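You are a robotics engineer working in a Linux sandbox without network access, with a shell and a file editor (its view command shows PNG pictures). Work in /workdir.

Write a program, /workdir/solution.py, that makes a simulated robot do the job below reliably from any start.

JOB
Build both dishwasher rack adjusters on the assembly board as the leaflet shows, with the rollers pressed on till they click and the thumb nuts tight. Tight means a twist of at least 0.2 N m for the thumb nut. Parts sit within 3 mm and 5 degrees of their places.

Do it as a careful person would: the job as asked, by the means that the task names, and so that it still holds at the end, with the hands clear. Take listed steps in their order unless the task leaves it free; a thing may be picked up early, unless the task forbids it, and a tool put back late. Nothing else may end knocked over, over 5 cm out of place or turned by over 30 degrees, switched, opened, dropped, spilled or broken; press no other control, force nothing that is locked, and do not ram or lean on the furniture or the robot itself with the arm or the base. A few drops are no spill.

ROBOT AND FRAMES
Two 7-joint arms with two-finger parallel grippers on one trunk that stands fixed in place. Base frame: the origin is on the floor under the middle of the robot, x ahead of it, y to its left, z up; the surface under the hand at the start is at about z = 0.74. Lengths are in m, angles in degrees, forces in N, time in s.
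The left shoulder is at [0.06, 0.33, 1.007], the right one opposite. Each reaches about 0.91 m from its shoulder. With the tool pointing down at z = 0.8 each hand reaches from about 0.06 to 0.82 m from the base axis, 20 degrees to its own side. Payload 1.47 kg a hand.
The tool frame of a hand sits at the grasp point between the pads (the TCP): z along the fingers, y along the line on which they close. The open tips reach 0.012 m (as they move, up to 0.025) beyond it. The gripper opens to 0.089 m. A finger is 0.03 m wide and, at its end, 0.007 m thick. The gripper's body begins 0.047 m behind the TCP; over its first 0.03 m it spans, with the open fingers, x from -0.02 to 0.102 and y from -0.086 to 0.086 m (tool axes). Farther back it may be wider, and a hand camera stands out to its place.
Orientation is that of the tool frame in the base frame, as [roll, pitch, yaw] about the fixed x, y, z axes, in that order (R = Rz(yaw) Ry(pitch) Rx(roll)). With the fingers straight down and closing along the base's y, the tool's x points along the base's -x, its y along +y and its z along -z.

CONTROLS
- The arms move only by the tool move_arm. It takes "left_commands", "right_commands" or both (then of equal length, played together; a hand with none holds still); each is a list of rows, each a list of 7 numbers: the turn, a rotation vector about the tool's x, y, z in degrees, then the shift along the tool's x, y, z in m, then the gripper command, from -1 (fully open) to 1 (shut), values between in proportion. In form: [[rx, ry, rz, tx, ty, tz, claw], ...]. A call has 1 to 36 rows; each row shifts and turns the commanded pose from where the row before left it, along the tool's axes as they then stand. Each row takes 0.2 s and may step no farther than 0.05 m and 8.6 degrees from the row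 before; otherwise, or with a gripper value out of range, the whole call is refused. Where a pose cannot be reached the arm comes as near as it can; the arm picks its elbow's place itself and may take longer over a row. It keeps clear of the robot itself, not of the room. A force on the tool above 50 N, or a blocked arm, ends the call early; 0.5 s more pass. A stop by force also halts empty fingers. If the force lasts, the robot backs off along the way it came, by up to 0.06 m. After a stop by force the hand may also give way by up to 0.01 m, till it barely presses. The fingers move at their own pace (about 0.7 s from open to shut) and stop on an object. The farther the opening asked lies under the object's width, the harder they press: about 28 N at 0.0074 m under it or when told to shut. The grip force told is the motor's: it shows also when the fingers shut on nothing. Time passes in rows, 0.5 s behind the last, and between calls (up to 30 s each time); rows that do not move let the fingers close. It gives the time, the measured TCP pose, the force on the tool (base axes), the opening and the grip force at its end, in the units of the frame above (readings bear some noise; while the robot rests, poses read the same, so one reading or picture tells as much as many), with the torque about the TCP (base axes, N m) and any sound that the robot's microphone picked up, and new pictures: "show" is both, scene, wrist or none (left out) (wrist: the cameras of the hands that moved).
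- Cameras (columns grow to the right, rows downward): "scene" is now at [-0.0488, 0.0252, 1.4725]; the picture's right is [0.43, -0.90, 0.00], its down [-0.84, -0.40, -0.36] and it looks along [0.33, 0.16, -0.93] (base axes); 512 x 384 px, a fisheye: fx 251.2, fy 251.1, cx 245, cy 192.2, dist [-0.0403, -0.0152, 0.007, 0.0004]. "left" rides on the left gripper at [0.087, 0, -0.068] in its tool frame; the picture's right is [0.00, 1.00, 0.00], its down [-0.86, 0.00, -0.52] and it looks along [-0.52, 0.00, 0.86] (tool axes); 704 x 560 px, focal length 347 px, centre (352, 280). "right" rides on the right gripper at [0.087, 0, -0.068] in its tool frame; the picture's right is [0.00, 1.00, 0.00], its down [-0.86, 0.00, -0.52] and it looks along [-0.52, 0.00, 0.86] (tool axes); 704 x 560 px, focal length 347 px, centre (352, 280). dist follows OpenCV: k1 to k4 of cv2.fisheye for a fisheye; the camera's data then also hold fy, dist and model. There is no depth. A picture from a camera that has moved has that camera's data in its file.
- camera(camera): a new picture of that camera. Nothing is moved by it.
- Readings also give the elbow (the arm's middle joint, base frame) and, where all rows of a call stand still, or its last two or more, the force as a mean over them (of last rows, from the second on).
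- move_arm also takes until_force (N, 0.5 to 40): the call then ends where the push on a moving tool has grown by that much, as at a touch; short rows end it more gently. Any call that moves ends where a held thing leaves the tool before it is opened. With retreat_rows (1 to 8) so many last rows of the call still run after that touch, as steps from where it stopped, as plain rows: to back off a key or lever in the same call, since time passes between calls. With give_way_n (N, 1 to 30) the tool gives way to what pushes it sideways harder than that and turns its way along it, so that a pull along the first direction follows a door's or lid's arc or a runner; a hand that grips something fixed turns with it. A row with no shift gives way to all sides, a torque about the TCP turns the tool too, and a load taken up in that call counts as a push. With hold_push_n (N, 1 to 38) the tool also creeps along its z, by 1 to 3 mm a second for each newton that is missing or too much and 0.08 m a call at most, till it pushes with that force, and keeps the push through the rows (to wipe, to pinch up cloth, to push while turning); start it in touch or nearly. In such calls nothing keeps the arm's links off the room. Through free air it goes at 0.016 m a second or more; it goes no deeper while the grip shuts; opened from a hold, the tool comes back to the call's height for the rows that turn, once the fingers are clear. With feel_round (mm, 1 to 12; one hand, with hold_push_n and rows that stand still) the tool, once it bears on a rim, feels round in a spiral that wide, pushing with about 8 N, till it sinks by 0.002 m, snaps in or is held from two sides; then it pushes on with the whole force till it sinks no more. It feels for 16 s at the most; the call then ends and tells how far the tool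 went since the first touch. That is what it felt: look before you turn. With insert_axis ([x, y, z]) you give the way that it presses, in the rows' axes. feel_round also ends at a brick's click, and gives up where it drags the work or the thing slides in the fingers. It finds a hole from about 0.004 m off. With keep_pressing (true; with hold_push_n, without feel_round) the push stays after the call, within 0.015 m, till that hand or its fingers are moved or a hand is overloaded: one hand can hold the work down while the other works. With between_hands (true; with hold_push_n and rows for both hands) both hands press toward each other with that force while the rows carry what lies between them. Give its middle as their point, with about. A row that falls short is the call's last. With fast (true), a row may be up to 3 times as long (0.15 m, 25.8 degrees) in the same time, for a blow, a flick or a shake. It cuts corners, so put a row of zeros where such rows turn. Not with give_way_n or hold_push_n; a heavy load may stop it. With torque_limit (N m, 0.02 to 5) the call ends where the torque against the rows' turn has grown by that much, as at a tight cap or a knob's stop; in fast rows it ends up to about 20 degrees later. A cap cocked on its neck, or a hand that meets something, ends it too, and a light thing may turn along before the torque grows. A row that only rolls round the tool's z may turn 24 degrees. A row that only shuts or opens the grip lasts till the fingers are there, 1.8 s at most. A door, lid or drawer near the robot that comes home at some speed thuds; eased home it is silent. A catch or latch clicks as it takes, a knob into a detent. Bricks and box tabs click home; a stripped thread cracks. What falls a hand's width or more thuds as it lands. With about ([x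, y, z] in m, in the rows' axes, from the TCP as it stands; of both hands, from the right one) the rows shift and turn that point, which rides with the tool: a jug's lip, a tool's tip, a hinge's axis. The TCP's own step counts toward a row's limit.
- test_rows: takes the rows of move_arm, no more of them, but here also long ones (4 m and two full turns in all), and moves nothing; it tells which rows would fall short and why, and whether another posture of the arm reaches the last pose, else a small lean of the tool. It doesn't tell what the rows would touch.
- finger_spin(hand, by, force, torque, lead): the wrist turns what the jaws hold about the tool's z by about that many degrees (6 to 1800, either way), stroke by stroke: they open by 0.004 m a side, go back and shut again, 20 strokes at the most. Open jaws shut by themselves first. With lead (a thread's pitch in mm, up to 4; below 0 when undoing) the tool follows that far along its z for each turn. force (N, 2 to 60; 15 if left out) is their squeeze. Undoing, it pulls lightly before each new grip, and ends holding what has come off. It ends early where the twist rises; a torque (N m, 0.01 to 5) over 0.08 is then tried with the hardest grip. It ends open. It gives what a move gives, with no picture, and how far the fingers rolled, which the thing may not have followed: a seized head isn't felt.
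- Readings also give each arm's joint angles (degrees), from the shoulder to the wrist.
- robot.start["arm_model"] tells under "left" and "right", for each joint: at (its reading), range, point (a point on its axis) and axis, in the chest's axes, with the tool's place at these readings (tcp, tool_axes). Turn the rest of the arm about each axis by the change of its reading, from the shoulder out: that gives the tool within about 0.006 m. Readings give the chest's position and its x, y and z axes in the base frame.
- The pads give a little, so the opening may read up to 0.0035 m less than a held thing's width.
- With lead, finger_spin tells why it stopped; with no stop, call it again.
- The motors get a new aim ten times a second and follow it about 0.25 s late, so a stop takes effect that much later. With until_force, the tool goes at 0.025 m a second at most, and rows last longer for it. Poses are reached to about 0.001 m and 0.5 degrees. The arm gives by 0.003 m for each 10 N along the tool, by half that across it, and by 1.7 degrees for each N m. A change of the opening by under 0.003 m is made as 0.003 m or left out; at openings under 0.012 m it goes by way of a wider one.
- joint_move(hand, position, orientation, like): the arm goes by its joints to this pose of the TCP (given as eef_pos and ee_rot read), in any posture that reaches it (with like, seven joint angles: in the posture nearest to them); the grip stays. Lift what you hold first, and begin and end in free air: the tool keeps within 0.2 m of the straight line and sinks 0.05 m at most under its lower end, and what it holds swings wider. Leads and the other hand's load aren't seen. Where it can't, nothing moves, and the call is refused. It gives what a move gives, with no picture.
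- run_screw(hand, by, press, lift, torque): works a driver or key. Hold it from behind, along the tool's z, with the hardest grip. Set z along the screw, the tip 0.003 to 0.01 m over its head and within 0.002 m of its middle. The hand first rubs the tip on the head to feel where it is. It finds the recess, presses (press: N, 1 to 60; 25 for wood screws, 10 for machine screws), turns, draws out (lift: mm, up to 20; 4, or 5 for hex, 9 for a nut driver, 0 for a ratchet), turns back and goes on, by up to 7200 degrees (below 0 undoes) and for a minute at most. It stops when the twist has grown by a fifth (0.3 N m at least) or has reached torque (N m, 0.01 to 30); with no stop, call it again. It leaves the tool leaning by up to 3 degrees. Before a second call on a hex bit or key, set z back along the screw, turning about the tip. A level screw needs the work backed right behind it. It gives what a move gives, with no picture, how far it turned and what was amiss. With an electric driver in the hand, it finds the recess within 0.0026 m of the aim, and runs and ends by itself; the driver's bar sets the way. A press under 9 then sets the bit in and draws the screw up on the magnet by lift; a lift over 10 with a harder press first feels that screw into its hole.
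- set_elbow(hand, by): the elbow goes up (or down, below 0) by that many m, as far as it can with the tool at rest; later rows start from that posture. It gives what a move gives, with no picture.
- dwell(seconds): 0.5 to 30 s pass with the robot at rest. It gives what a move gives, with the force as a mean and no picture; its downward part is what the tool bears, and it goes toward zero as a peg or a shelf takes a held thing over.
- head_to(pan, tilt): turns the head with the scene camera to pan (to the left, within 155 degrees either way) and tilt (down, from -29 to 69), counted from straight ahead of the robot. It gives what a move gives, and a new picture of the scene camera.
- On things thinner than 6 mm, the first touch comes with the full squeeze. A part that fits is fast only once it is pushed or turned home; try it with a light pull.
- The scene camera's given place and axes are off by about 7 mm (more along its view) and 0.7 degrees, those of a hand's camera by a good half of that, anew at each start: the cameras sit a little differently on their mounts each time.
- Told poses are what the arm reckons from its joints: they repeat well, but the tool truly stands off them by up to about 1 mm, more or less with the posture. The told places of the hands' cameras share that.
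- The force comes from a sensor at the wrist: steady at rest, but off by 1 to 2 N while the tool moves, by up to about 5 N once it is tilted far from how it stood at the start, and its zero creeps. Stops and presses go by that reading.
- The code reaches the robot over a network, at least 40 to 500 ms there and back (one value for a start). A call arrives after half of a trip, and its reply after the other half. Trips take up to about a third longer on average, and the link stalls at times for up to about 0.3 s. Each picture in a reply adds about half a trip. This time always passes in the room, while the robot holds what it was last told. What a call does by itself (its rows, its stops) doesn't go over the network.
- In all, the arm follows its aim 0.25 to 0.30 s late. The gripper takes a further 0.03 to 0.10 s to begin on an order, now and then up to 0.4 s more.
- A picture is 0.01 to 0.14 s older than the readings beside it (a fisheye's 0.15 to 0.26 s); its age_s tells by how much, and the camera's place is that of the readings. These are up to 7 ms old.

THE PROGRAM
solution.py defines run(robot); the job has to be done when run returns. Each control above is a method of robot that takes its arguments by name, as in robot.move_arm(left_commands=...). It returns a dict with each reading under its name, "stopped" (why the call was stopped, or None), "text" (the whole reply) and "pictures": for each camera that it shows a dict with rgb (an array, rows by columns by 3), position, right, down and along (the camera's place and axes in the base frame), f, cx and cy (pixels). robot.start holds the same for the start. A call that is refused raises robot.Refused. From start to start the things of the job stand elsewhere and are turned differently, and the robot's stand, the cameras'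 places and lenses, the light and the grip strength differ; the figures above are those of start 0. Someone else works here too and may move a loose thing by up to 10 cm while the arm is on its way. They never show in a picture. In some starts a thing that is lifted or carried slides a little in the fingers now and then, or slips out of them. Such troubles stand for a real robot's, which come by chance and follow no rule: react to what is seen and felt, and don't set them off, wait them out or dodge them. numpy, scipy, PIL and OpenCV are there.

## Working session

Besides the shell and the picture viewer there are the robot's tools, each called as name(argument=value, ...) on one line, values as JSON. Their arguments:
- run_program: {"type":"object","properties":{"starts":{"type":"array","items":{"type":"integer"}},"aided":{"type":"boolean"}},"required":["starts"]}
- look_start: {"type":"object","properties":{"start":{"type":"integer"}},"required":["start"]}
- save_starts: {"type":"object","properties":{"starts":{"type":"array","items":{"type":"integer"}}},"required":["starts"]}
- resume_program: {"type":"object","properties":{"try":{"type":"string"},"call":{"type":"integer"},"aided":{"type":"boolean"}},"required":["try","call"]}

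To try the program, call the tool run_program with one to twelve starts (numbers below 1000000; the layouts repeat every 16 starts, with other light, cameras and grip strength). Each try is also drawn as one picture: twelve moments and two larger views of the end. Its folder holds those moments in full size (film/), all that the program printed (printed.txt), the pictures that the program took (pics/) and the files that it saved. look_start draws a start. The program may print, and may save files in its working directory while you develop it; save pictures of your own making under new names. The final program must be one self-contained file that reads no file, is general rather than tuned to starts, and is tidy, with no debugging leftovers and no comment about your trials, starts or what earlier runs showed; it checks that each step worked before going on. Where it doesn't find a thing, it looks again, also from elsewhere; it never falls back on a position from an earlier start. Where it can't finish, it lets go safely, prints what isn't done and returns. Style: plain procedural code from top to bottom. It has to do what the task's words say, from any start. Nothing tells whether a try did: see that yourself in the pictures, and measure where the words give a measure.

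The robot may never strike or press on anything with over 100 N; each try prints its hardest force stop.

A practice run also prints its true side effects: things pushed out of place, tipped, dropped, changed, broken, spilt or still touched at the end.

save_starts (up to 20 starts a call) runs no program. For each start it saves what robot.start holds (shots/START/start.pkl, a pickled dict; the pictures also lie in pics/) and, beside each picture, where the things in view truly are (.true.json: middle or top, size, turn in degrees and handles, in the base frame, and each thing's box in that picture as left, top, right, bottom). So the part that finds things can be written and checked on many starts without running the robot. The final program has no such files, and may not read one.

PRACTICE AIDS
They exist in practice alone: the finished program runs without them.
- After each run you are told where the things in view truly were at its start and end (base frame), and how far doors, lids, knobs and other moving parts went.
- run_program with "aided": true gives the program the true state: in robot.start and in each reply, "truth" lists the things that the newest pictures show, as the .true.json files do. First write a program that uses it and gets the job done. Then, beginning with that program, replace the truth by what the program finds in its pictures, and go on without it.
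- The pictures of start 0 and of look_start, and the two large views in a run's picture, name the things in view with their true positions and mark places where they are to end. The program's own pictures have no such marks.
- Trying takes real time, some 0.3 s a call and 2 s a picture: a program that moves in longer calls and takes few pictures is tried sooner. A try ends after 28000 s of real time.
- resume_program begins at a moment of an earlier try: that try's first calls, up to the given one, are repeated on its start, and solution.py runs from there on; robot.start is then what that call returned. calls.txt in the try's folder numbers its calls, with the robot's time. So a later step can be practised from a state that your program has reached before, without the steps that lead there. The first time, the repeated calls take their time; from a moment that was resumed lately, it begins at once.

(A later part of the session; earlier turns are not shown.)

run_program(starts=[16,17,18,20,21,22,23,24,25,26,27,28])

```text
start 16: the program ran to its end; ended at 1627 s after 799 calls; force stops 0; side effects: none; picture: runs/024_start16/film.png
truly, at the start (base frame, m): assembly board middle [0.692, 0.014, 0.755], turned -90.0 degrees; adjuster carrier middle [0.736, 0.324, 0.762], turned -90.0 degrees; toothed slider middle [0.696, 0.4, 0.751], turned -90.0 degrees; ratchet pawl middle [0.72, 0.243, 0.751], turned -90.0 degrees; button spring middle [0.666, 0.24, 0.749], turned -90.0 degrees; adjuster button middle [0.618, 0.24, 0.752], turned -90.0 degrees; adjuster cover middle [0.582, 0.336, 0.752], turned -90.0 degrees; adjuster carrier middle [0.736, -0.296, 0.762], turned -90.0 degrees; toothed slider middle [0.696, -0.22, 0.751], turned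 -90.0 degrees; ratchet pawl middle [0.72, -0.376, 0.751], turned -90.0 degrees; button spring middle [0.666, -0.38, 0.749], turned -90.0 degrees; adjuster button middle [0.618, -0.38, 0.752], turned -90.0 degrees; adjuster cover middle [0.582, -0.284, 0.752], turned -90.0 degrees; rail roller middle [0.616, 0.404, 0.752], turned -90.0 degrees; thumb nut middle [0.571, 0.234, 0.756], turned -90.0 degrees; rail roller middle [0.537, 0.422, 0.752], turned -111.0 degrees
truly, at the end (base frame, m): assembly board middle [0.692, 0.017, 0.755], turned -91.0 degrees; adjuster carrier middle [0.694, 0.094, 0.778], turned -91.0 degrees; adjuster button middle [0.658, 0.081, 0.784], turned -91.0 degrees; adjuster cover middle [0.679, 0.094, 0.788], turned -92.0 degrees; adjuster carrier middle [0.69, -0.061, 0.778], turned -92.0 degrees; adjuster cover middle [0.675, -0.06, 0.788], turned -91.0 degrees; rail roller middle [0.745, 0.144, 0.774], turned -140.0 degrees; thumb nut middle [0.634, 0.081, 0.796], turned -122.0 degrees; rail roller middle [0.744, 0.044, 0.774], turned -163.0 degrees; thumb nut middle [0.719, 0.08, 0.796], turned -139.0 degrees; rail roller middle [0.743, -0.012, 0.774], turned -42.0 degrees; rail roller middle [0.74, -0.112, 0.774], turned -42.0 degrees; thumb nut middle [0.63, -0.073, 0.796], turned -123.0 degrees; teal parts tray middle [0.666, -0.296, 0.747], turned -90.0 degrees; green parts tray middle [0.666, 0.324, 0.747], turned -90.0 degrees; red tea towel middle [0.685, -0.513, 0.76], its own corners [[0.568, -0.518, 0.741], [0.66, -0.553, 0.741], [0.814, -0.462, 0.741], [0.721, -0.543, 0.774]], 17% lying open
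Both adjusters are built.

start 17: the program ran to its end; ended at 1563 s after 719 calls; force stops 0; side effects: none; picture: runs/024_start17/film.png
truly, at the start (base frame, m): assembly board middle [0.727, -0.092, 0.755], turned -90.0 degrees; adjuster carrier middle [0.771, 0.218, 0.762], turned -90.0 degrees; toothed slider middle [0.731, 0.294, 0.751], turned -90.0 degrees; ratchet pawl middle [0.755, 0.137, 0.751], turned -90.0 degrees; button spring middle [0.701, 0.134, 0.749], turned -90.0 degrees; adjuster button middle [0.653, 0.134, 0.752], turned -90.0 degrees; adjuster cover middle [0.617, 0.23, 0.752], turned -90.0 degrees; adjuster carrier middle [0.771, -0.402, 0.762], turned -90.0 degrees; toothed slider middle [0.731, -0.326, 0.751], turned -90.0 degrees; ratchet pawl middle [0.755, -0.482, 0.751], turned -90.0 degrees; button spring middle [0.701, -0.486, 0.749], turned -90.0 degrees; adjuster button middle [0.653, -0.486, 0.752], turned -90.0 degrees; adjuster cover middle [0.617, -0.39, 0.752], turned -90.0 degrees; rail roller middle [0.651, 0.298, 0.752], turned -90.0 degrees; thumb nut middle [0.606, 0.128, 0.756], turned -90.0 degrees; rail roller middle [0.586, 0.298, 0.752], turned -90.0 degrees
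truly, at the end (base frame, m): assembly board middle [0.726, -0.105, 0.755], turned -90.0 degrees; adjuster carrier middle [0.725, -0.027, 0.778], turned -89.0 degrees; adjuster button middle [0.69, -0.041, 0.784], turned -92.0 degrees; adjuster cover middle [0.71, -0.027, 0.788], turned -89.0 degrees; adjuster carrier middle [0.726, -0.183, 0.778], turned -90.0 degrees; adjuster cover middle [0.711, -0.183, 0.788], turned -90.0 degrees; rail roller middle [0.776, 0.024, 0.774], turned -107.0 degrees; thumb nut middle [0.751, -0.041, 0.796], turned -140.0 degrees; rail roller middle [0.777, -0.076, 0.774], turned -129.0 degrees; thumb nut middle [0.666, -0.042, 0.796], turned -147.0 degrees; rail roller middle [0.777, -0.132, 0.774], turned -49.0 degrees; green parts tray middle [0.701, 0.218, 0.747], turned -90.0 degrees; teal parts tray middle [0.701, -0.402, 0.747], turned -90.0 degrees; red tea towel middle [0.721, -0.619, 0.76], its own corners [[0.604, -0.624, 0.741], [0.695, -0.659, 0.741], [0.849, -0.568, 0.741], [0.756, -0.649, 0.774]], 17% lying open; green glass cloth middle [0.688, 0.46, 0.764], its own corners [[0.733, 0.504, 0.743], [0.699, 0.399, 0.741], [0.745, 0.416, 0.773], [0.661, 0.571, 0.741]], 20% lying open
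Both adjusters are built.

start 18: the program ran to its end; ended at 1344 s after 701 calls; force stops 0; side effects: none; picture: runs/024_start18/film.png
truly, at the start (base frame, m): assembly board middle [0.692, 0.014, 0.755], turned -90.0 degrees; adjuster carrier middle [0.736, 0.337, 0.762], turned -89.0 degrees; toothed slider middle [0.695, 0.412, 0.751], turned -89.0 degrees; ratchet pawl middle [0.722, 0.256, 0.751], turned -89.0 degrees; button spring middle [0.668, 0.252, 0.749], turned -89.0 degrees; adjuster button middle [0.62, 0.251, 0.752], turned -89.0 degrees; adjuster cover middle [0.582, 0.347, 0.752], turned -89.0 degrees; adjuster carrier middle [0.736, -0.303, 0.762], turned -91.0 degrees; toothed slider middle [0.697, -0.226, 0.751], turned -91.0 degrees; ratchet pawl middle [0.719, -0.383, 0.751], turned -91.0 degrees; button spring middle [0.665, -0.385, 0.749], turned -91.0 degrees; adjuster button middle [0.617, -0.385, 0.752], turned -91.0 degrees; adjuster cover middle [0.582, -0.288, 0.752], turned -91.0 degrees; rail roller middle [0.615, 0.415, 0.752], turned -89.0 degrees; thumb nut middle [0.573, 0.245, 0.756], turned -89.0 degrees; rail roller middle [0.55, 0.414, 0.752], turned -89.0 degrees
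truly, at the end (base frame, m): assembly board middle [0.688, 0.013, 0.755], turned -89.0 degrees; adjuster carrier middle [0.687, 0.09, 0.778], turned -89.0 degrees; adjuster button middle [0.651, 0.076, 0.784], turned -88.0 degrees; adjuster cover middle [0.671, 0.09, 0.788], turned -88.0 degrees; adjuster carrier middle [0.689, -0.066, 0.778], turned -90.0 degrees; adjuster cover middle [0.674, -0.066, 0.788], turned -89.0 degrees; rail roller middle [0.737, 0.141, 0.774], turned -137.0 degrees; thumb nut middle [0.712, 0.076, 0.796], turned -133.0 degrees; rail roller middle [0.739, 0.041, 0.774], turned -139.0 degrees; thumb nut middle [0.627, 0.075, 0.796], turned -122.0 degrees; rail roller middle [0.74, -0.015, 0.774], turned -50.0 degrees; rail roller middle [0.741, -0.115, 0.774], turned -40.0 degrees; green parts tray middle [0.666, 0.336, 0.747], turned -89.0 degrees; teal parts tray middle [0.666, -0.302, 0.747], turned -91.0 degrees; red tea towel middle [0.685, -0.513, 0.76], its own corners [[0.568, -0.518, 0.741], [0.66, -0.553, 0.741], [0.814, -0.462, 0.741], [0.721, -0.543, 0.774]], 17% lying open; green glass cloth middle [0.653, 0.567, 0.764], its own corners [[0.697, 0.61, 0.743], [0.663, 0.505, 0.741], [0.71, 0.522, 0.773], [0.626, 0.677, 0.741]], 20% lying open
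Both adjusters are built.

start 20: the program ran to its end; ended at 1470 s after 807 calls; force stops 0; side effects: none; picture: runs/024_start20/film.png
truly, at the start (base frame, m): assembly board middle [0.692, 0.014, 0.755], turned -90.0 degrees; adjuster carrier middle [0.736, 0.324, 0.762], turned -90.0 degrees; toothed slider middle [0.696, 0.4, 0.751], turned -90.0 degrees; ratchet pawl middle [0.72, 0.243, 0.751], turned -90.0 degrees; button spring middle [0.666, 0.24, 0.749], turned -90.0 degrees; adjuster button middle [0.618, 0.24, 0.752], turned -90.0 degrees; adjuster cover middle [0.582, 0.336, 0.752], turned -90.0 degrees; adjuster carrier middle [0.736, -0.296, 0.762], turned -90.0 degrees; toothed slider middle [0.696, -0.22, 0.751], turned -90.0 degrees; ratchet pawl middle [0.72, -0.376, 0.751], turned -90.0 degrees; button spring middle [0.527, -0.404, 0.749], turned -68.0 degrees; adjuster button middle [0.618, -0.38, 0.752], turned -90.0 degrees; adjuster cover middle [0.582, -0.284, 0.752], turned -90.0 degrees; rail roller middle [0.616, 0.404, 0.752], turned -90.0 degrees; thumb nut middle [0.571, 0.234, 0.756], turned -90.0 degrees; rail roller middle [0.551, 0.404, 0.752], turned -90.0 degrees
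truly, at the end (base frame, m): assembly board middle [0.683, 0.015, 0.755], turned -89.0 degrees; adjuster carrier middle [0.682, 0.093, 0.778], turned -89.0 degrees; adjuster button middle [0.646, 0.079, 0.784], turned -90.0 degrees; adjuster cover middle [0.666, 0.093, 0.788], turned -89.0 degrees; adjuster carrier middle [0.685, -0.063, 0.778], turned -88.0 degrees; button spring middle [0.65, -0.078, 0.77], turned 34.0 degrees; adjuster cover middle [0.669, -0.064, 0.788], turned -88.0 degrees; rail roller middle [0.732, 0.143, 0.774], turned -138.0 degrees; thumb nut middle [0.707, 0.079, 0.796], turned -128.0 degrees; rail roller middle [0.734, 0.043, 0.774], turned -139.0 degrees; thumb nut middle [0.622, 0.078, 0.796], turned -124.0 degrees; rail roller middle [0.734, -0.012, 0.774], turned -47.0 degrees; rail roller middle [0.737, -0.111, 0.774], turned -37.0 degrees; teal parts tray middle [0.666, -0.296, 0.747], turned -90.0 degrees; green parts tray middle [0.666, 0.324, 0.747], turned -90.0 degrees; red tea towel middle [0.685, -0.513, 0.76], its own corners [[0.568, -0.518, 0.741], [0.66, -0.553, 0.741], [0.814, -0.462, 0.741], [0.721, -0.543, 0.774]], 17% lying open
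Both adjusters are built.

start 21: the program ran to its end; ended at 1326 s after 746 calls; force stops 0; side effects: none; picture: runs/024_start21/film.png
truly, at the start (base frame, m): assembly board middle [0.727, -0.021, 0.755], turned -90.0 degrees; adjuster carrier middle [0.771, 0.288, 0.762], turned -90.0 degrees; toothed slider middle [0.731, 0.364, 0.751], turned -90.0 degrees; ratchet pawl middle [0.755, 0.208, 0.751], turned -90.0 degrees; button spring middle [0.701, 0.204, 0.749], turned -90.0 degrees; adjuster button middle [0.653, 0.204, 0.752], turned -90.0 degrees; adjuster cover middle [0.617, 0.3, 0.752], turned -90.0 degrees; adjuster carrier middle [0.771, -0.331, 0.762], turned -90.0 degrees; toothed slider middle [0.731, -0.255, 0.751], turned -90.0 degrees; ratchet pawl middle [0.755, -0.412, 0.751], turned -90.0 degrees; button spring middle [0.701, -0.415, 0.749], turned -90.0 degrees; adjuster button middle [0.653, -0.415, 0.752], turned -90.0 degrees; adjuster cover middle [0.617, -0.319, 0.752], turned -90.0 degrees; rail roller middle [0.651, 0.368, 0.752], turned -90.0 degrees; thumb nut middle [0.606, 0.198, 0.756], turned -90.0 degrees; rail roller middle [0.586, 0.368, 0.752], turned -90.0 degrees
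truly, at the end (base frame, m): assembly board middle [0.74, -0.018, 0.755], turned -92.0 degrees; adjuster carrier middle [0.742, 0.059, 0.778], turned -92.0 degrees; adjuster button middle [0.706, 0.047, 0.784], turned -96.0 degrees; adjuster cover middle [0.727, 0.06, 0.788], turned -92.0 degrees; adjuster carrier middle [0.738, -0.096, 0.778], turned -92.0 degrees; adjuster cover middle [0.723, -0.095, 0.788], turned -92.0 degrees; rail roller middle [0.795, 0.108, 0.774], turned -120.0 degrees; thumb nut middle [0.767, 0.045, 0.796], turned -148.0 degrees; rail roller middle [0.792, 0.008, 0.774], turned -123.0 degrees; thumb nut middle [0.682, 0.047, 0.796], turned -123.0 degrees; rail roller middle [0.791, -0.048, 0.774], turned -51.0 degrees; green parts tray middle [0.701, 0.288, 0.747], turned -90.0 degrees; teal parts tray middle [0.701, -0.331, 0.747], turned -90.0 degrees; green glass cloth middle [0.688, 0.531, 0.764], its own corners [[0.733, 0.575, 0.743], [0.699, 0.47, 0.741], [0.745, 0.487, 0.773], [0.661, 0.642, 0.741]], 20% lying open; red tea towel middle [0.721, -0.549, 0.76], its own corners [[0.604, -0.554, 0.741], [0.695, -0.588, 0.741], [0.849, -0.497, 0.741], [0.756, -0.579, 0.774]], 17% lying open
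Both adjusters are built.

start 22: the program ran to its end; ended at 1303 s after 646 calls; force stops 0; side effects: none; picture: runs/024_start22/film.png
truly, at the start (base frame, m): assembly board middle [0.692, 0.014, 0.755], turned -90.0 degrees; adjuster carrier middle [0.74, 0.331, 0.762], turned -89.0 degrees; ratchet pawl middle [0.725, 0.25, 0.751], turned -89.0 degrees; button spring middle [0.672, 0.245, 0.749], turned -89.0 degrees; adjuster button middle [0.624, 0.245, 0.752], turned -89.0 degrees; adjuster cover middle [0.586, 0.34, 0.752], turned -89.0 degrees; adjuster carrier middle [0.736, -0.296, 0.762], turned -90.0 degrees; toothed slider middle [0.696, -0.22, 0.751], turned -90.0 degrees; ratchet pawl middle [0.72, -0.376, 0.751], turned -90.0 degrees; button spring middle [0.666, -0.38, 0.749], turned -90.0 degrees; adjuster button middle [0.618, -0.38, 0.752], turned -90.0 degrees; adjuster cover middle [0.582, -0.284, 0.752], turned -90.0 degrees; rail roller middle [0.619, 0.409, 0.752], turned -89.0 degrees; thumb nut middle [0.577, 0.238, 0.756], turned -89.0 degrees; rail roller middle [0.554, 0.408, 0.752], turned -89.0 degrees; thumb nut middle [0.539, 0.271, 0.756], turned -89.0 degrees
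truly, at the end (base frame, m): assembly board middle [0.686, 0.014, 0.755], turned -89.0 degrees; adjuster carrier middle [0.686, 0.091, 0.778], turned -89.0 degrees; adjuster button middle [0.649, 0.078, 0.784], turned -86.0 degrees; adjuster cover middle [0.67, 0.092, 0.788], turned -90.0 degrees; adjuster carrier middle [0.687, -0.064, 0.778], turned -90.0 degrees; adjuster cover middle [0.671, -0.065, 0.788], turned -90.0 degrees; rail roller middle [0.736, 0.142, 0.774], turned -138.0 degrees; thumb nut middle [0.711, 0.078, 0.796], turned -126.0 degrees; rail roller middle [0.737, 0.042, 0.774], turned -137.0 degrees; thumb nut middle [0.626, 0.077, 0.796], turned -124.0 degrees; rail roller middle [0.738, -0.014, 0.774], turned -50.0 degrees; rail roller middle [0.738, -0.114, 0.774], turned -40.0 degrees; teal parts tray middle [0.666, -0.296, 0.747], turned -90.0 degrees; green parts tray middle [0.67, 0.329, 0.747], turned -89.0 degrees; red tea towel middle [0.685, -0.513, 0.76], its own corners [[0.568, -0.518, 0.741], [0.66, -0.553, 0.741], [0.814, -0.462, 0.741], [0.721, -0.543, 0.774]], 17% lying open; green glass cloth middle [0.653, 0.567, 0.764], its own corners [[0.697, 0.61, 0.743], [0.663, 0.505, 0.741], [0.71, 0.522, 0.773], [0.626, 0.677, 0.741]], 20% lying open
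Both adjusters are built.

start 23: the program ran to its end; ended at 1464 s after 717 calls; force stops 0; side effects: none; picture: runs/024_start23/film.png
truly, at the start (base frame, m): assembly board middle [0.692, 0.085, 0.755], turned -90.0 degrees; adjuster carrier middle [0.742, 0.394, 0.762], turned -90.0 degrees; toothed slider middle [0.703, 0.47, 0.751], turned -90.0 degrees; ratchet pawl middle [0.726, 0.313, 0.751], turned -90.0 degrees; button spring middle [0.672, 0.31, 0.749], turned -90.0 degrees; adjuster button middle [0.624, 0.31, 0.752], turned -90.0 degrees; adjuster cover middle [0.588, 0.407, 0.752], turned -90.0 degrees; adjuster carrier middle [0.741, -0.224, 0.762], turned -88.0 degrees; toothed slider middle [0.699, -0.15, 0.751], turned -88.0 degrees; ratchet pawl middle [0.822, -0.322, 0.751], turned -136.0 degrees; button spring middle [0.67, -0.325, 0.749], turned -28.0 degrees; adjuster button middle [0.625, -0.312, 0.752], turned -88.0 degrees; adjuster cover middle [0.587, -0.217, 0.752], turned -88.0 degrees; rail roller middle [0.623, 0.474, 0.752], turned -90.0 degrees; thumb nut middle [0.577, 0.305, 0.756], turned -90.0 degrees; rail roller middle [0.558, 0.475, 0.752], turned -90.0 degrees
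truly, at the end (base frame, m): assembly board middle [0.685, 0.081, 0.755], turned -89.0 degrees; adjuster carrier middle [0.684, 0.16, 0.778], turned -90.0 degrees; adjuster button middle [0.649, 0.146, 0.784], turned -90.0 degrees; adjuster cover middle [0.669, 0.16, 0.788], turned -90.0 degrees; adjuster carrier middle [0.686, 0.004, 0.778], turned -89.0 degrees; adjuster cover middle [0.669, 0.004, 0.788], turned -89.0 degrees; rail roller middle [0.735, 0.21, 0.774], turned -139.0 degrees; thumb nut middle [0.71, 0.146, 0.796], turned -117.0 degrees; rail roller middle [0.736, 0.11, 0.774], turned -149.0 degrees; thumb nut middle [0.625, 0.145, 0.796], turned -125.0 degrees; rail roller middle [0.736, 0.054, 0.774], turned -38.0 degrees; rail roller middle [0.737, -0.046, 0.774], turned -48.0 degrees; green parts tray middle [0.672, 0.394, 0.747], turned -90.0 degrees; teal parts tray middle [0.672, -0.226, 0.747], turned -88.0 degrees; red tea towel middle [0.685, -0.443, 0.76], its own corners [[0.568, -0.448, 0.741], [0.66, -0.482, 0.741], [0.814, -0.391, 0.741], [0.721, -0.473, 0.774]], 17% lying open; green glass cloth middle [0.653, 0.637, 0.764], its own corners [[0.697, 0.681, 0.743], [0.663, 0.576, 0.741], [0.71, 0.593, 0.773], [0.626, 0.748, 0.741]], 20% lying open
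Both adjusters are built.

start 24: the program ran to its end; ended at 1368 s after 700 calls; force stops 0; side effects: none; picture: runs/024_start24/film.png
truly, at the start (base frame, m): assembly board middle [0.692, 0.085, 0.755], turned -90.0 degrees; adjuster carrier middle [0.745, 0.404, 0.762], turned -90.0 degrees; toothed slider middle [0.705, 0.48, 0.751], turned -90.0 degrees; ratchet pawl middle [0.728, 0.324, 0.751], turned -90.0 degrees; button spring middle [0.674, 0.321, 0.749], turned -90.0 degrees; adjuster button middle [0.626, 0.321, 0.752], turned -90.0 degrees; adjuster cover middle [0.591, 0.417, 0.752], turned -90.0 degrees; adjuster carrier middle [0.736, -0.225, 0.762], turned -90.0 degrees; toothed slider middle [0.696, -0.149, 0.751], turned -90.0 degrees; ratchet pawl middle [0.72, -0.306, 0.751], turned -90.0 degrees; button spring middle [0.666, -0.309, 0.749], turned -90.0 degrees; adjuster button middle [0.618, -0.309, 0.752], turned -90.0 degrees; adjuster cover middle [0.582, -0.213, 0.752], turned -90.0 degrees; rail roller middle [0.625, 0.485, 0.752], turned -90.0 degrees; thumb nut middle [0.579, 0.315, 0.756], turned -90.0 degrees; rail roller middle [0.56, 0.485, 0.752], turned -90.0 degrees
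truly, at the end (base frame, m): assembly board middle [0.7, 0.09, 0.755], turned -93.0 degrees; adjuster carrier middle [0.705, 0.167, 0.778], turned -93.0 degrees; adjuster button middle [0.669, 0.155, 0.784], turned -89.0 degrees; adjuster cover middle [0.689, 0.167, 0.788], turned -93.0 degrees; adjuster carrier middle [0.696, 0.012, 0.778], turned -94.0 degrees; adjuster cover middle [0.68, 0.014, 0.788], turned -94.0 degrees; rail roller middle [0.758, 0.214, 0.774], turned -141.0 degrees; thumb nut middle [0.729, 0.152, 0.796], turned -133.0 degrees; rail roller middle [0.753, 0.115, 0.774], turned -155.0 degrees; thumb nut middle [0.644, 0.156, 0.796], turned -125.0 degrees; rail roller middle [0.751, 0.059, 0.774], turned -53.0 degrees; teal parts tray middle [0.666, -0.225, 0.747], turned -90.0 degrees; green parts tray middle [0.675, 0.406, 0.747], turned -90.0 degrees; red tea towel middle [0.685, -0.443, 0.76], its own corners [[0.568, -0.448, 0.741], [0.66, -0.482, 0.741], [0.814, -0.391, 0.741], [0.721, -0.473, 0.774]], 17% lying open; green glass cloth middle [0.653, 0.637, 0.764], its own corners [[0.697, 0.681, 0.743], [0.663, 0.576, 0.741], [0.71, 0.593, 0.773], [0.626, 0.748, 0.741]], 20% lying open
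Both adjusters are built.

start 25: the program ran to its end; ended at 1303 s after 725 calls; force stops 0; side effects: none; picture: runs/024_start25/film.png
truly, at the start (base frame, m): assembly board middle [0.692, 0.014, 0.755], turned -90.0 degrees; adjuster carrier middle [0.736, 0.324, 0.762], turned -90.0 degrees; toothed slider middle [0.696, 0.4, 0.751], turned -90.0 degrees; ratchet pawl middle [0.72, 0.243, 0.751], turned -90.0 degrees; button spring middle [0.666, 0.24, 0.749], turned -90.0 degrees; adjuster button middle [0.618, 0.24, 0.752], turned -90.0 degrees; adjuster cover middle [0.582, 0.336, 0.752], turned -90.0 degrees; adjuster carrier middle [0.736, -0.296, 0.762], turned -90.0 degrees; toothed slider middle [0.696, -0.22, 0.751], turned -90.0 degrees; ratchet pawl middle [0.72, -0.376, 0.751], turned -90.0 degrees; button spring middle [0.666, -0.38, 0.749], turned -90.0 degrees; adjuster button middle [0.618, -0.38, 0.752], turned -90.0 degrees; adjuster cover middle [0.582, -0.284, 0.752], turned -90.0 degrees; rail roller middle [0.616, 0.404, 0.752], turned -90.0 degrees; thumb nut middle [0.571, 0.234, 0.756], turned -90.0 degrees; rail roller middle [0.551, 0.404, 0.752], turned -90.0 degrees
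truly, at the end (base frame, m): assembly board middle [0.703, 0.027, 0.755], turned -94.0 degrees; adjuster carrier middle [0.709, 0.104, 0.778], turned -94.0 degrees; adjuster button middle [0.673, 0.093, 0.784], turned -93.0 degrees; adjuster cover middle [0.694, 0.105, 0.788], turned -94.0 degrees; adjuster carrier middle [0.698, -0.051, 0.778], turned -95.0 degrees; adjuster cover middle [0.682, -0.049, 0.788], turned -95.0 degrees; rail roller middle [0.763, 0.151, 0.774], turned -143.0 degrees; thumb nut middle [0.733, 0.088, 0.796], turned -139.0 degrees; rail roller middle [0.756, 0.051, 0.774], turned -145.0 degrees; thumb nut middle [0.648, 0.094, 0.796], turned -125.0 degrees; rail roller middle [0.753, -0.005, 0.774], turned -54.0 degrees; teal parts tray middle [0.666, -0.296, 0.747], turned -90.0 degrees; green parts tray middle [0.666, 0.324, 0.747], turned -90.0 degrees; green glass cloth middle [0.653, 0.567, 0.764], its own corners [[0.697, 0.61, 0.743], [0.663, 0.505, 0.741], [0.71, 0.522, 0.773], [0.626, 0.677, 0.741]], 20% lying open; red tea towel middle [0.685, -0.513, 0.76], its own corners [[0.568, -0.518, 0.741], [0.66, -0.553, 0.741], [0.814, -0.462, 0.741], [0.721, -0.543, 0.774]], 17% lying open
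Both adjusters are built.

start 26: the program ran to its end; ended at 1261 s after 686 calls; force stops 0; side effects: none; picture: runs/024_start26/film.png
truly, at the start (base frame, m): assembly board middle [0.692, 0.156, 0.755], turned -90.0 degrees; adjuster carrier middle [0.743, 0.47, 0.762], turned -92.0 degrees; toothed slider middle [0.705, 0.547, 0.751], turned -92.0 degrees; ratchet pawl middle [0.724, 0.39, 0.751], turned -92.0 degrees; button spring middle [0.67, 0.388, 0.749], turned -92.0 degrees; adjuster button middle [0.622, 0.39, 0.752], turned -92.0 degrees; adjuster cover middle [0.589, 0.487, 0.752], turned -92.0 degrees; adjuster carrier middle [0.736, -0.154, 0.762], turned -90.0 degrees; toothed slider middle [0.696, -0.078, 0.751], turned -90.0 degrees; ratchet pawl middle [0.72, -0.235, 0.751], turned -90.0 degrees; button spring middle [0.666, -0.238, 0.749], turned -90.0 degrees; adjuster button middle [0.618, -0.238, 0.752], turned -90.0 degrees; adjuster cover middle [0.582, -0.142, 0.752], turned -90.0 degrees; rail roller middle [0.626, 0.554, 0.752], turned -92.0 degrees; thumb nut middle [0.575, 0.386, 0.756], turned -92.0 degrees; rail roller middle [0.561, 0.556, 0.752], turned -92.0 degrees
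truly, at the end (base frame, m): assembly board middle [0.689, 0.161, 0.755], turned -92.0 degrees; adjuster carrier middle [0.692, 0.238, 0.778], turned -91.0 degrees; adjuster button middle [0.656, 0.225, 0.784], turned -93.0 degrees; adjuster cover middle [0.677, 0.238, 0.788], turned -92.0 degrees; adjuster carrier middle [0.686, 0.083, 0.778], turned -93.0 degrees; adjuster cover middle [0.67, 0.085, 0.788], turned -93.0 degrees; rail roller middle [0.745, 0.287, 0.774], turned -142.0 degrees; thumb nut middle [0.717, 0.223, 0.796], turned -132.0 degrees; rail roller middle [0.742, 0.187, 0.774], turned -43.0 degrees; thumb nut middle [0.632, 0.225, 0.796], turned -125.0 degrees; rail roller middle [0.74, 0.131, 0.774], turned -51.0 degrees; rail roller middle [0.734, 0.031, 0.774], turned -64.0 degrees; teal parts tray middle [0.666, -0.154, 0.747], turned -90.0 degrees; green parts tray middle [0.673, 0.472, 0.747], turned -92.0 degrees; red tea towel middle [0.685, -0.372, 0.76], its own corners [[0.568, -0.377, 0.741], [0.66, -0.412, 0.741], [0.814, -0.321, 0.741], [0.721, -0.402, 0.774]], 17% lying open; green glass cloth middle [0.653, 0.708, 0.764], its own corners [[0.697, 0.751, 0.743], [0.663, 0.647, 0.741], [0.71, 0.663, 0.773], [0.626, 0.819, 0.741]], 20% lying open
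Both adjusters are built.

start 27: the program ran to its end; ended at 1352 s after 664 calls; force stops 0; side effects: none; picture: runs/024_start27/film.png
truly, at the start (base frame, m): assembly board middle [0.692, -0.057, 0.755], turned -90.0 degrees; adjuster carrier middle [0.736, 0.253, 0.762], turned -90.0 degrees; toothed slider middle [0.696, 0.329, 0.751], turned -90.0 degrees; ratchet pawl middle [0.72, 0.172, 0.751], turned -90.0 degrees; button spring middle [0.666, 0.169, 0.749], turned -90.0 degrees; adjuster button middle [0.618, 0.169, 0.752], turned -90.0 degrees; adjuster cover middle [0.582, 0.265, 0.752], turned -90.0 degrees; adjuster carrier middle [0.736, -0.366, 0.762], turned -90.0 degrees; toothed slider middle [0.696, -0.291, 0.751], turned -90.0 degrees; ratchet pawl middle [0.72, -0.447, 0.751], turned -90.0 degrees; adjuster button middle [0.618, -0.45, 0.752], turned -90.0 degrees; adjuster cover middle [0.582, -0.354, 0.752], turned -90.0 degrees; rail roller middle [0.616, 0.333, 0.752], turned -90.0 degrees; thumb nut middle [0.571, 0.163, 0.756], turned -90.0 degrees; rail roller middle [0.551, 0.333, 0.752], turned -90.0 degrees; thumb nut middle [0.534, 0.197, 0.756], turned -90.0 degrees
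truly, at the end (base frame, m): assembly board middle [0.697, -0.057, 0.755], turned -90.0 degrees; adjuster carrier middle [0.698, 0.02, 0.778], turned -90.0 degrees; adjuster button middle [0.662, 0.006, 0.784], turned -88.0 degrees; adjuster cover middle [0.683, 0.019, 0.788], turned -90.0 degrees; adjuster carrier middle [0.698, -0.135, 0.778], turned -91.0 degrees; adjuster cover middle [0.682, -0.136, 0.788], turned -91.0 degrees; rail roller middle [0.748, 0.07, 0.774], turned -129.0 degrees; thumb nut middle [0.723, 0.006, 0.796], turned -150.0 degrees; rail roller middle [0.749, -0.03, 0.774], turned -130.0 degrees; thumb nut middle [0.638, 0.006, 0.796], turned -123.0 degrees; rail roller middle [0.749, -0.086, 0.774], turned -120.0 degrees; rail roller middle [0.748, -0.186, 0.774], turned -42.0 degrees; green parts tray middle [0.666, 0.253, 0.747], turned -90.0 degrees; teal parts tray middle [0.666, -0.366, 0.747], turned -90.0 degrees; red tea towel middle [0.685, -0.584, 0.76], its own corners [[0.568, -0.589, 0.741], [0.66, -0.624, 0.741], [0.814, -0.533, 0.741], [0.721, -0.614, 0.774]], 17% lying open; green glass cloth middle [0.653, 0.496, 0.764], its own corners [[0.697, 0.539, 0.743], [0.663, 0.435, 0.741], [0.71, 0.451, 0.773], [0.626, 0.606, 0.741]], 20% lying open
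Both adjusters are built.

start 28: the program ran to its end; ended at 1506 s after 831 calls; force stops 0; side effects: none; picture: runs/024_start28/film.png
truly, at the start (base frame, m): assembly board middle [0.692, 0.014, 0.755], turned -90.0 degrees; adjuster carrier middle [0.741, 0.335, 0.762], turned -90.0 degrees; toothed slider middle [0.7, 0.41, 0.751], turned -90.0 degrees; ratchet pawl middle [0.725, 0.254, 0.751], turned -90.0 degrees; button spring middle [0.671, 0.25, 0.749], turned -90.0 degrees; adjuster button middle [0.623, 0.25, 0.752], turned -90.0 degrees; adjuster cover middle [0.587, 0.345, 0.752], turned -90.0 degrees; adjuster carrier middle [0.736, -0.296, 0.762], turned -90.0 degrees; toothed slider middle [0.696, -0.22, 0.751], turned -90.0 degrees; ratchet pawl middle [0.72, -0.376, 0.751], turned -90.0 degrees; button spring middle [0.666, -0.38, 0.749], turned -90.0 degrees; adjuster button middle [0.618, -0.38, 0.752], turned -90.0 degrees; adjuster cover middle [0.582, -0.284, 0.752], turned -90.0 degrees; rail roller middle [0.62, 0.414, 0.752], turned -90.0 degrees; thumb nut middle [0.576, 0.243, 0.756], turned -90.0 degrees; rail roller middle [0.555, 0.413, 0.752], turned -90.0 degrees
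truly, at the end (base frame, m): assembly board middle [0.688, 0.015, 0.755], turned -89.0 degrees; adjuster carrier middle [0.687, 0.092, 0.778], turned -89.0 degrees; adjuster button middle [0.651, 0.079, 0.784], turned -87.0 degrees; adjuster cover middle [0.671, 0.093, 0.788], turned -89.0 degrees; adjuster carrier middle [0.689, -0.063, 0.778], turned -89.0 degrees; adjuster cover middle [0.674, -0.064, 0.788], turned -89.0 degrees; rail roller middle [0.737, 0.143, 0.774], turned -137.0 degrees; thumb nut middle [0.712, 0.079, 0.796], turned -122.0 degrees; rail roller middle [0.739, 0.043, 0.774], turned -131.0 degrees; thumb nut middle [0.627, 0.077, 0.796], turned -171.0 degrees; rail roller middle [0.74, -0.013, 0.774], turned -50.0 degrees; rail roller middle [0.741, -0.113, 0.774], turned -40.0 degrees; teal parts tray middle [0.666, -0.296, 0.747], turned -90.0 degrees; green parts tray middle [0.671, 0.334, 0.747], turned -90.0 degrees; red tea towel middle [0.685, -0.513, 0.76], its own corners [[0.568, -0.518, 0.741], [0.66, -0.553, 0.741], [0.814, -0.462, 0.741], [0.721, -0.543, 0.774]], 17% lying open; green glass cloth middle [0.653, 0.567, 0.764], its own corners [[0.697, 0.61, 0.743], [0.663, 0.505, 0.741], [0.71, 0.522, 0.773], [0.626, 0.677, 0.741]], 20% lying open
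Both adjusters are built.
```

```bash
cd /workdir/runs; ls 024_start16 | grep -v "^[vc][0-9]"; for d in 024_*; do echo "== $d"; grep -E "## |!!|examined|Error" $d/trace.txt | grep -v "as much as was asked\|torque\|snap" | cut -c1-170 | head -24; done
```

```text
calls.txt
film
film.png
pics
printed.txt
replies.txt
solution.py
trace.txt
== 024_start16
544s c290 p58 ## restock nut
567s c301 p62 examined nut 3 1.81 [0.5860 0.2606 0.7626] [0.5859 0.2606 0.7431] 0.2736 -95.87
1015s c511 p88 ## restock pawl
1039s c523 p92 examined pawl 3 1.603 [0.7191 -0.3774 0.7526] [0.7289 -0.3804 0.7443] 1.303 -0.6088
1212s c618 p108 ## slid 0.7544 [0.24 -0.10 -4.68] [0.26 -0.50 -0.62]
1212s c618 p108 ## not in cover 0.012 False
1230s c626 p108 ## restock cover
1250s c637 p112 examined cover 3 1.827 [0.6061 -0.2903 0.7456] [0.6050 -0.2905 0.7442] 0.2338 -0.2826
== 024_start17
542s c268 p55 ## restock cover
564s c279 p59 examined cover 3 1.748 [0.6448 0.2438 0.7455] [0.6436 0.2433 0.7438] 0.0278 -1.275
== 024_start18
356s c193 p39 ## restock slider
378s c205 p43 examined slider 3 1.773 [0.7699 0.3589 0.7491] [0.7692 0.3599 0.7583] 179.7 -96.4
== 024_start20
357s c206 p39 ## not in roller 0.0301 False
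372s c214 p39 ## restock roller
391s c225 p43 examined roller 3 1.794 [0.6755 -0.2979 0.7575] [0.6757 -0.2986 0.7461] 0.6112 53.7
931s c525 p89 ## restock pawl
953s c537 p93 examined pawl 3 1.2 [0.7184 -0.3808 0.7545] [0.7265 -0.3811 0.7467] 13.15 -0.4746
1003s c562 p97 examined pawl 3 1.689 [0.6756 -0.2991 0.7545] [0.6859 -0.3003 0.7460] 1.023 8.595
1022s c571 p98 ## restock pawl
1042s c582 p102 examined pawl 3 1.574 [0.6767 -0.3017 0.7555] [0.6867 -0.3028 0.7467] 1.185 9.084
== 024_start21
386s c239 p49 ## slid 0.4015 [-0.89 -0.87 -0.25] [-0.11 0.59 0.11]
386s c239 p49 ## not in pawl 0.014 False
403s c247 p49 ## restock pawl
422s c259 p53 examined pawl 3 1.592 [0.6331 0.3591 0.7518] [0.6432 0.3565 0.7441] 1.431 -1.92
858s c493 p95 ## slid 0.5338 [-0.65 0.87 -0.34] [0.01 -1.18 -0.11]
858s c493 p95 ## not in pawl 0.014 False
874s c501 p95 ## restock pawl
894s c513 p99 examined pawl 3 1.559 [0.6217 -0.3805 0.7538] [0.6322 -0.3807 0.7442] 0.8552 13.09
== 024_start22
== 024_start23
879s c440 p80 ## restock pawl
904s c452 p84 examined pawl 3 1.43 [0.8185 -0.3222 0.7536] [0.8236 -0.3315 0.7444] 2.397 -46.29
958s c477 p88 examined pawl 3 1.548 [0.6774 -0.2230 0.7536] [0.6873 -0.2265 0.7444] 0.9998 -4.17
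== 024_start24
== 024_start25
268s c158 p35 ## slid 0.8071 [-0.55 -0.54 0.19] [0.39 -0.58 -0.00]
268s c158 p35 ## not in roller 0.0297 False
285s c166 p35 ## restock roller
303s c177 p39 examined roller 3 1.893 [0.6766 -0.2955 0.7555] [0.6769 -0.2959 0.7605] 179.7 -24.35
396s c231 p46 ## restock slider
418s c243 p50 examined slider 3 1.779 [0.6942 0.3474 0.7465] [0.6922 0.3481 0.7570] 179 -178.7
== 024_start26
== 024_start27
== 024_start28
396s c240 p47 ## restock pawl
414s c251 p51 examined pawl 3 1.642 [0.7230 0.2525 0.7533] [0.7330 0.2501 0.7455] 0.6163 1.216
435s c261 p52 ## restock pawl
452s c272 p56 examined pawl 3 1.644 [0.7236 0.2516 0.7533] [0.7336 0.2493 0.7452] 0.4531 1.623
463s c275 p57 ## restock pawl
481s c286 p61 examined pawl 3 1.625 [0.7676 0.3218 0.7533] [0.7756 0.3156 0.7453] 0.5371 -24.28
500s c295 p62 ## restock pawl
521s c307 p66 examined pawl 3 1.654 [0.7667 0.3231 0.7533] [0.7750 0.3173 0.7450] 0.4901 -20.77
540s c316 p67 ## restock pawl
558s c327 p71 examined pawl 3 1.643 [0.7676 0.3260 0.7533] [0.7762 0.3206 0.7451] 0.4819 -18.06
577s c336 p72 ## restock pawl
597s c347 p76 examined pawl 3 1.672 [0.7678 0.3253 0.7533] [0.7765 0.3200 0.7450] 0.4701 -17.75
615s c356 p77 ## restock pawl
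634s c367 p81 examined pawl 3 1.692 [0.7682 0.3254 0.7533] [0.7769 0.3202 0.7447] 0.5508 -17.21
652s c376 p82 ## restock pawl
670s c387 p86 examined pawl 3 1.664 [0.7686 0.3240 0.7533] [0.7773 0.3188 0.7452] 0.232 -17.19
```

```bash
cd /workdir/runs; sed -n '/=== begin left pawl/,/=== begin left button/p' 024_start28/trace.txt | grep -v "candidate\|steer\|examin" | cut -c1-170 | head -80
```

```text
383s c231 p46 === begin left pawl
383s c231 p46 plan pawl 1.59 False 8.5 10 0.9358 -0.054 0.024 0.02
388s c234 p47 seen pawl [-0.19 0.14 0.00] 0.149
392s c237 p47 lower False [-0.15 0.25 0.46] [0.30 -0.80 -0.30] []
393s c238 p47 shut 0.008 27.6 [0.02 -0.33 1.96] [-21.7, 54.1, 40.4, 82.2, -44.9, 49.5, 32.9]
396s c240 p47 ## restock pawl
414s c251 p51 plan pawl 1.59 False 8.5 10 1.216 -0.054 0.024 0.02
414s c251 p51 plan pawl 1.59 False 8.5 10 1.216 -0.054 0.024 0.02
426s c254 p52 seen pawl [-0.07 -0.15 0.00] 0.5548
431s c258 p52 lower False [0.14 -0.08 0.36] [0.30 -0.40 -0.40] []
432s c259 p52 shut 0.008 28.1 [0.16 -0.56 2.03] [-21.9, 54.3, 40.8, 82.3, -45.9, 49.2, 34.1]
435s c261 p52 ## restock pawl
452s c272 p56 plan pawl 1.59 False 8.5 10 1.623 -0.054 0.024 0.02
452s c272 p56 plan pawl 1.59 False 8.5 10 1.623 -0.054 0.024 0.02
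463s c275 p57 gone pawl 0
463s c275 p57 ## restock pawl
481s c286 p61 plan pawl 1.649 False 8.5 10 -24.28 -0.054 0.024 0.02
481s c286 p61 plan pawl 1.649 False 8.5 10 -24.28 -0.054 0.024 0.02
492s c289 p62 seen pawl [0.08 -0.26 0.00] 0.6853
496s c292 p62 lower False [-0.27 -0.02 -0.14] [0.00 -0.70 -0.10] []
497s c293 p62 shut 0.008 27.7 [0.15 -0.58 1.69] [-24.7, 62.7, 42.1, 67.2, -40.5, 54.2, -5.5]
500s c295 p62 ## restock pawl
521s c307 p66 plan pawl 1.633 False 8.5 10 -20.77 -0.054 0.024 0.02
521s c307 p66 plan pawl 1.633 False 8.5 10 -20.77 -0.054 0.024 0.02
532s c310 p67 seen pawl [-0.09 0.25 0.00] 0.245
536s c313 p67 lower False [0.19 0.34 -0.54] [0.40 -0.80 -0.20] []
537s c314 p67 shut 0.008 28.1 [0.14 -0.77 2.05] [-29.2, 67.0, 51.9, 66.5, -51.0, 58.3, 1.2]
540s c316 p67 ## restock pawl
558s c327 p71 plan pawl 1.622 False 8.5 10 -18.06 -0.054 0.024 0.02
558s c327 p71 plan pawl 1.622 False 8.5 10 -18.06 -0.054 0.024 0.02
569s c330 p72 seen pawl [0.12 -0.29 0.00] 0.4001
573s c333 p72 lower False [0.15 -0.24 -0.24] [0.20 -1.00 -0.60] []
574s c334 p72 shut 0.008 28.1 [-0.42 -0.57 2.02] [-28.1, 66.7, 50.6, 65.6, -50.4, 58.7, 3.7]
577s c336 p72 ## restock pawl
597s c347 p76 plan pawl 1.621 False 8.5 10 -17.75 -0.054 0.024 0.02
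597s c347 p76 plan pawl 1.621 False 8.5 10 -17.75 -0.054 0.024 0.02
608s c350 p77 seen pawl [-0.07 -0.01 0.00] 0.5705
612s c353 p77 lower False [-0.10 0.34 0.46] [-0.2000 -0.5000 -0.8000] []
613s c354 p77 shut 0.008 28.4 [-0.16 -0.63 1.09] [-27.6, 66.3, 49.8, 65.4, -49.7, 58.6, 4.2]
615s c356 p77 ## restock pawl
634s c367 p81 plan pawl 1.619 False 8.5 10 -17.21 -0.054 0.024 0.02
634s c367 p81 plan pawl 1.619 False 8.5 10 -17.21 -0.054 0.024 0.02
644s c370 p82 seen pawl [0.13 -0.24 0.00] 0.37
648s c373 p82 lower False [-0.43 -0.32 0.06] [0.1000 -0.8000 -0.9000] []
649s c374 p82 shut 0.0075 27.3 [-0.23 -0.49 1.56] [-27.6, 65.6, 48.8, 66.3, -48.8, 57.3, 4.4]
652s c376 p82 ## restock pawl
670s c387 p86 plan pawl 1.619 False 8.5 10 -17.19 -0.054 0.024 0.02
670s c387 p86 plan pawl 1.619 False 8.5 10 -17.19 -0.054 0.024 0.02
680s c390 p87 seen pawl [0.04 -0.09 0.00] 0.6193
685s c393 p87 lower False [-0.64 0.16 -0.24] [0.30 -0.80 -0.60] []
686s c394 p87 shut 0.014 28 [0.23 -0.94 -0.53] [-26.6, 64.9, 46.7, 66.5, -46.9, 56.4, 4.0]
686s c395 p88 gripped 0.8014 [0.02 -0.30 -0.00] [-0.00 -0.00 0.42]
692s c398 p88 hauled pawl 0.014 [0.42 -0.94 -1.15]
692s c399 p89   held pawl 0.8014 0.7174 0.1529 [0.03 0.03 0.03]
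692s c399 p89   board 0.7733 [-0.24 -0.15 0.35] -0.005924
692s c399 p89   station 0.8035 0.7993 [-0.04 0.05 0.05] [-0.14 -0.12 0.21] -0.1515
697s c401 p89 lower False [-0.74 -0.01 -0.50] [0.10 -1.20 -1.00] []
697s c401 p89 down pawl [-0.74 -0.01 6.00] [0.10 -1.20 -1.00]
702s c405 p90   board 0.8866 [0.16 0.06 0.25] 0.02047
702s c405 p90   station 0.8168 0.8086 [0.01 0.07 0.03] [-0.01 -0.08 0.22] -0.1928
702s c405 p90 placed pawl 0.95 0.7009 [-0.27 0.11 0.35] [-0.04 0.03 -0.17]
702s c405 p90 === begin left button
```

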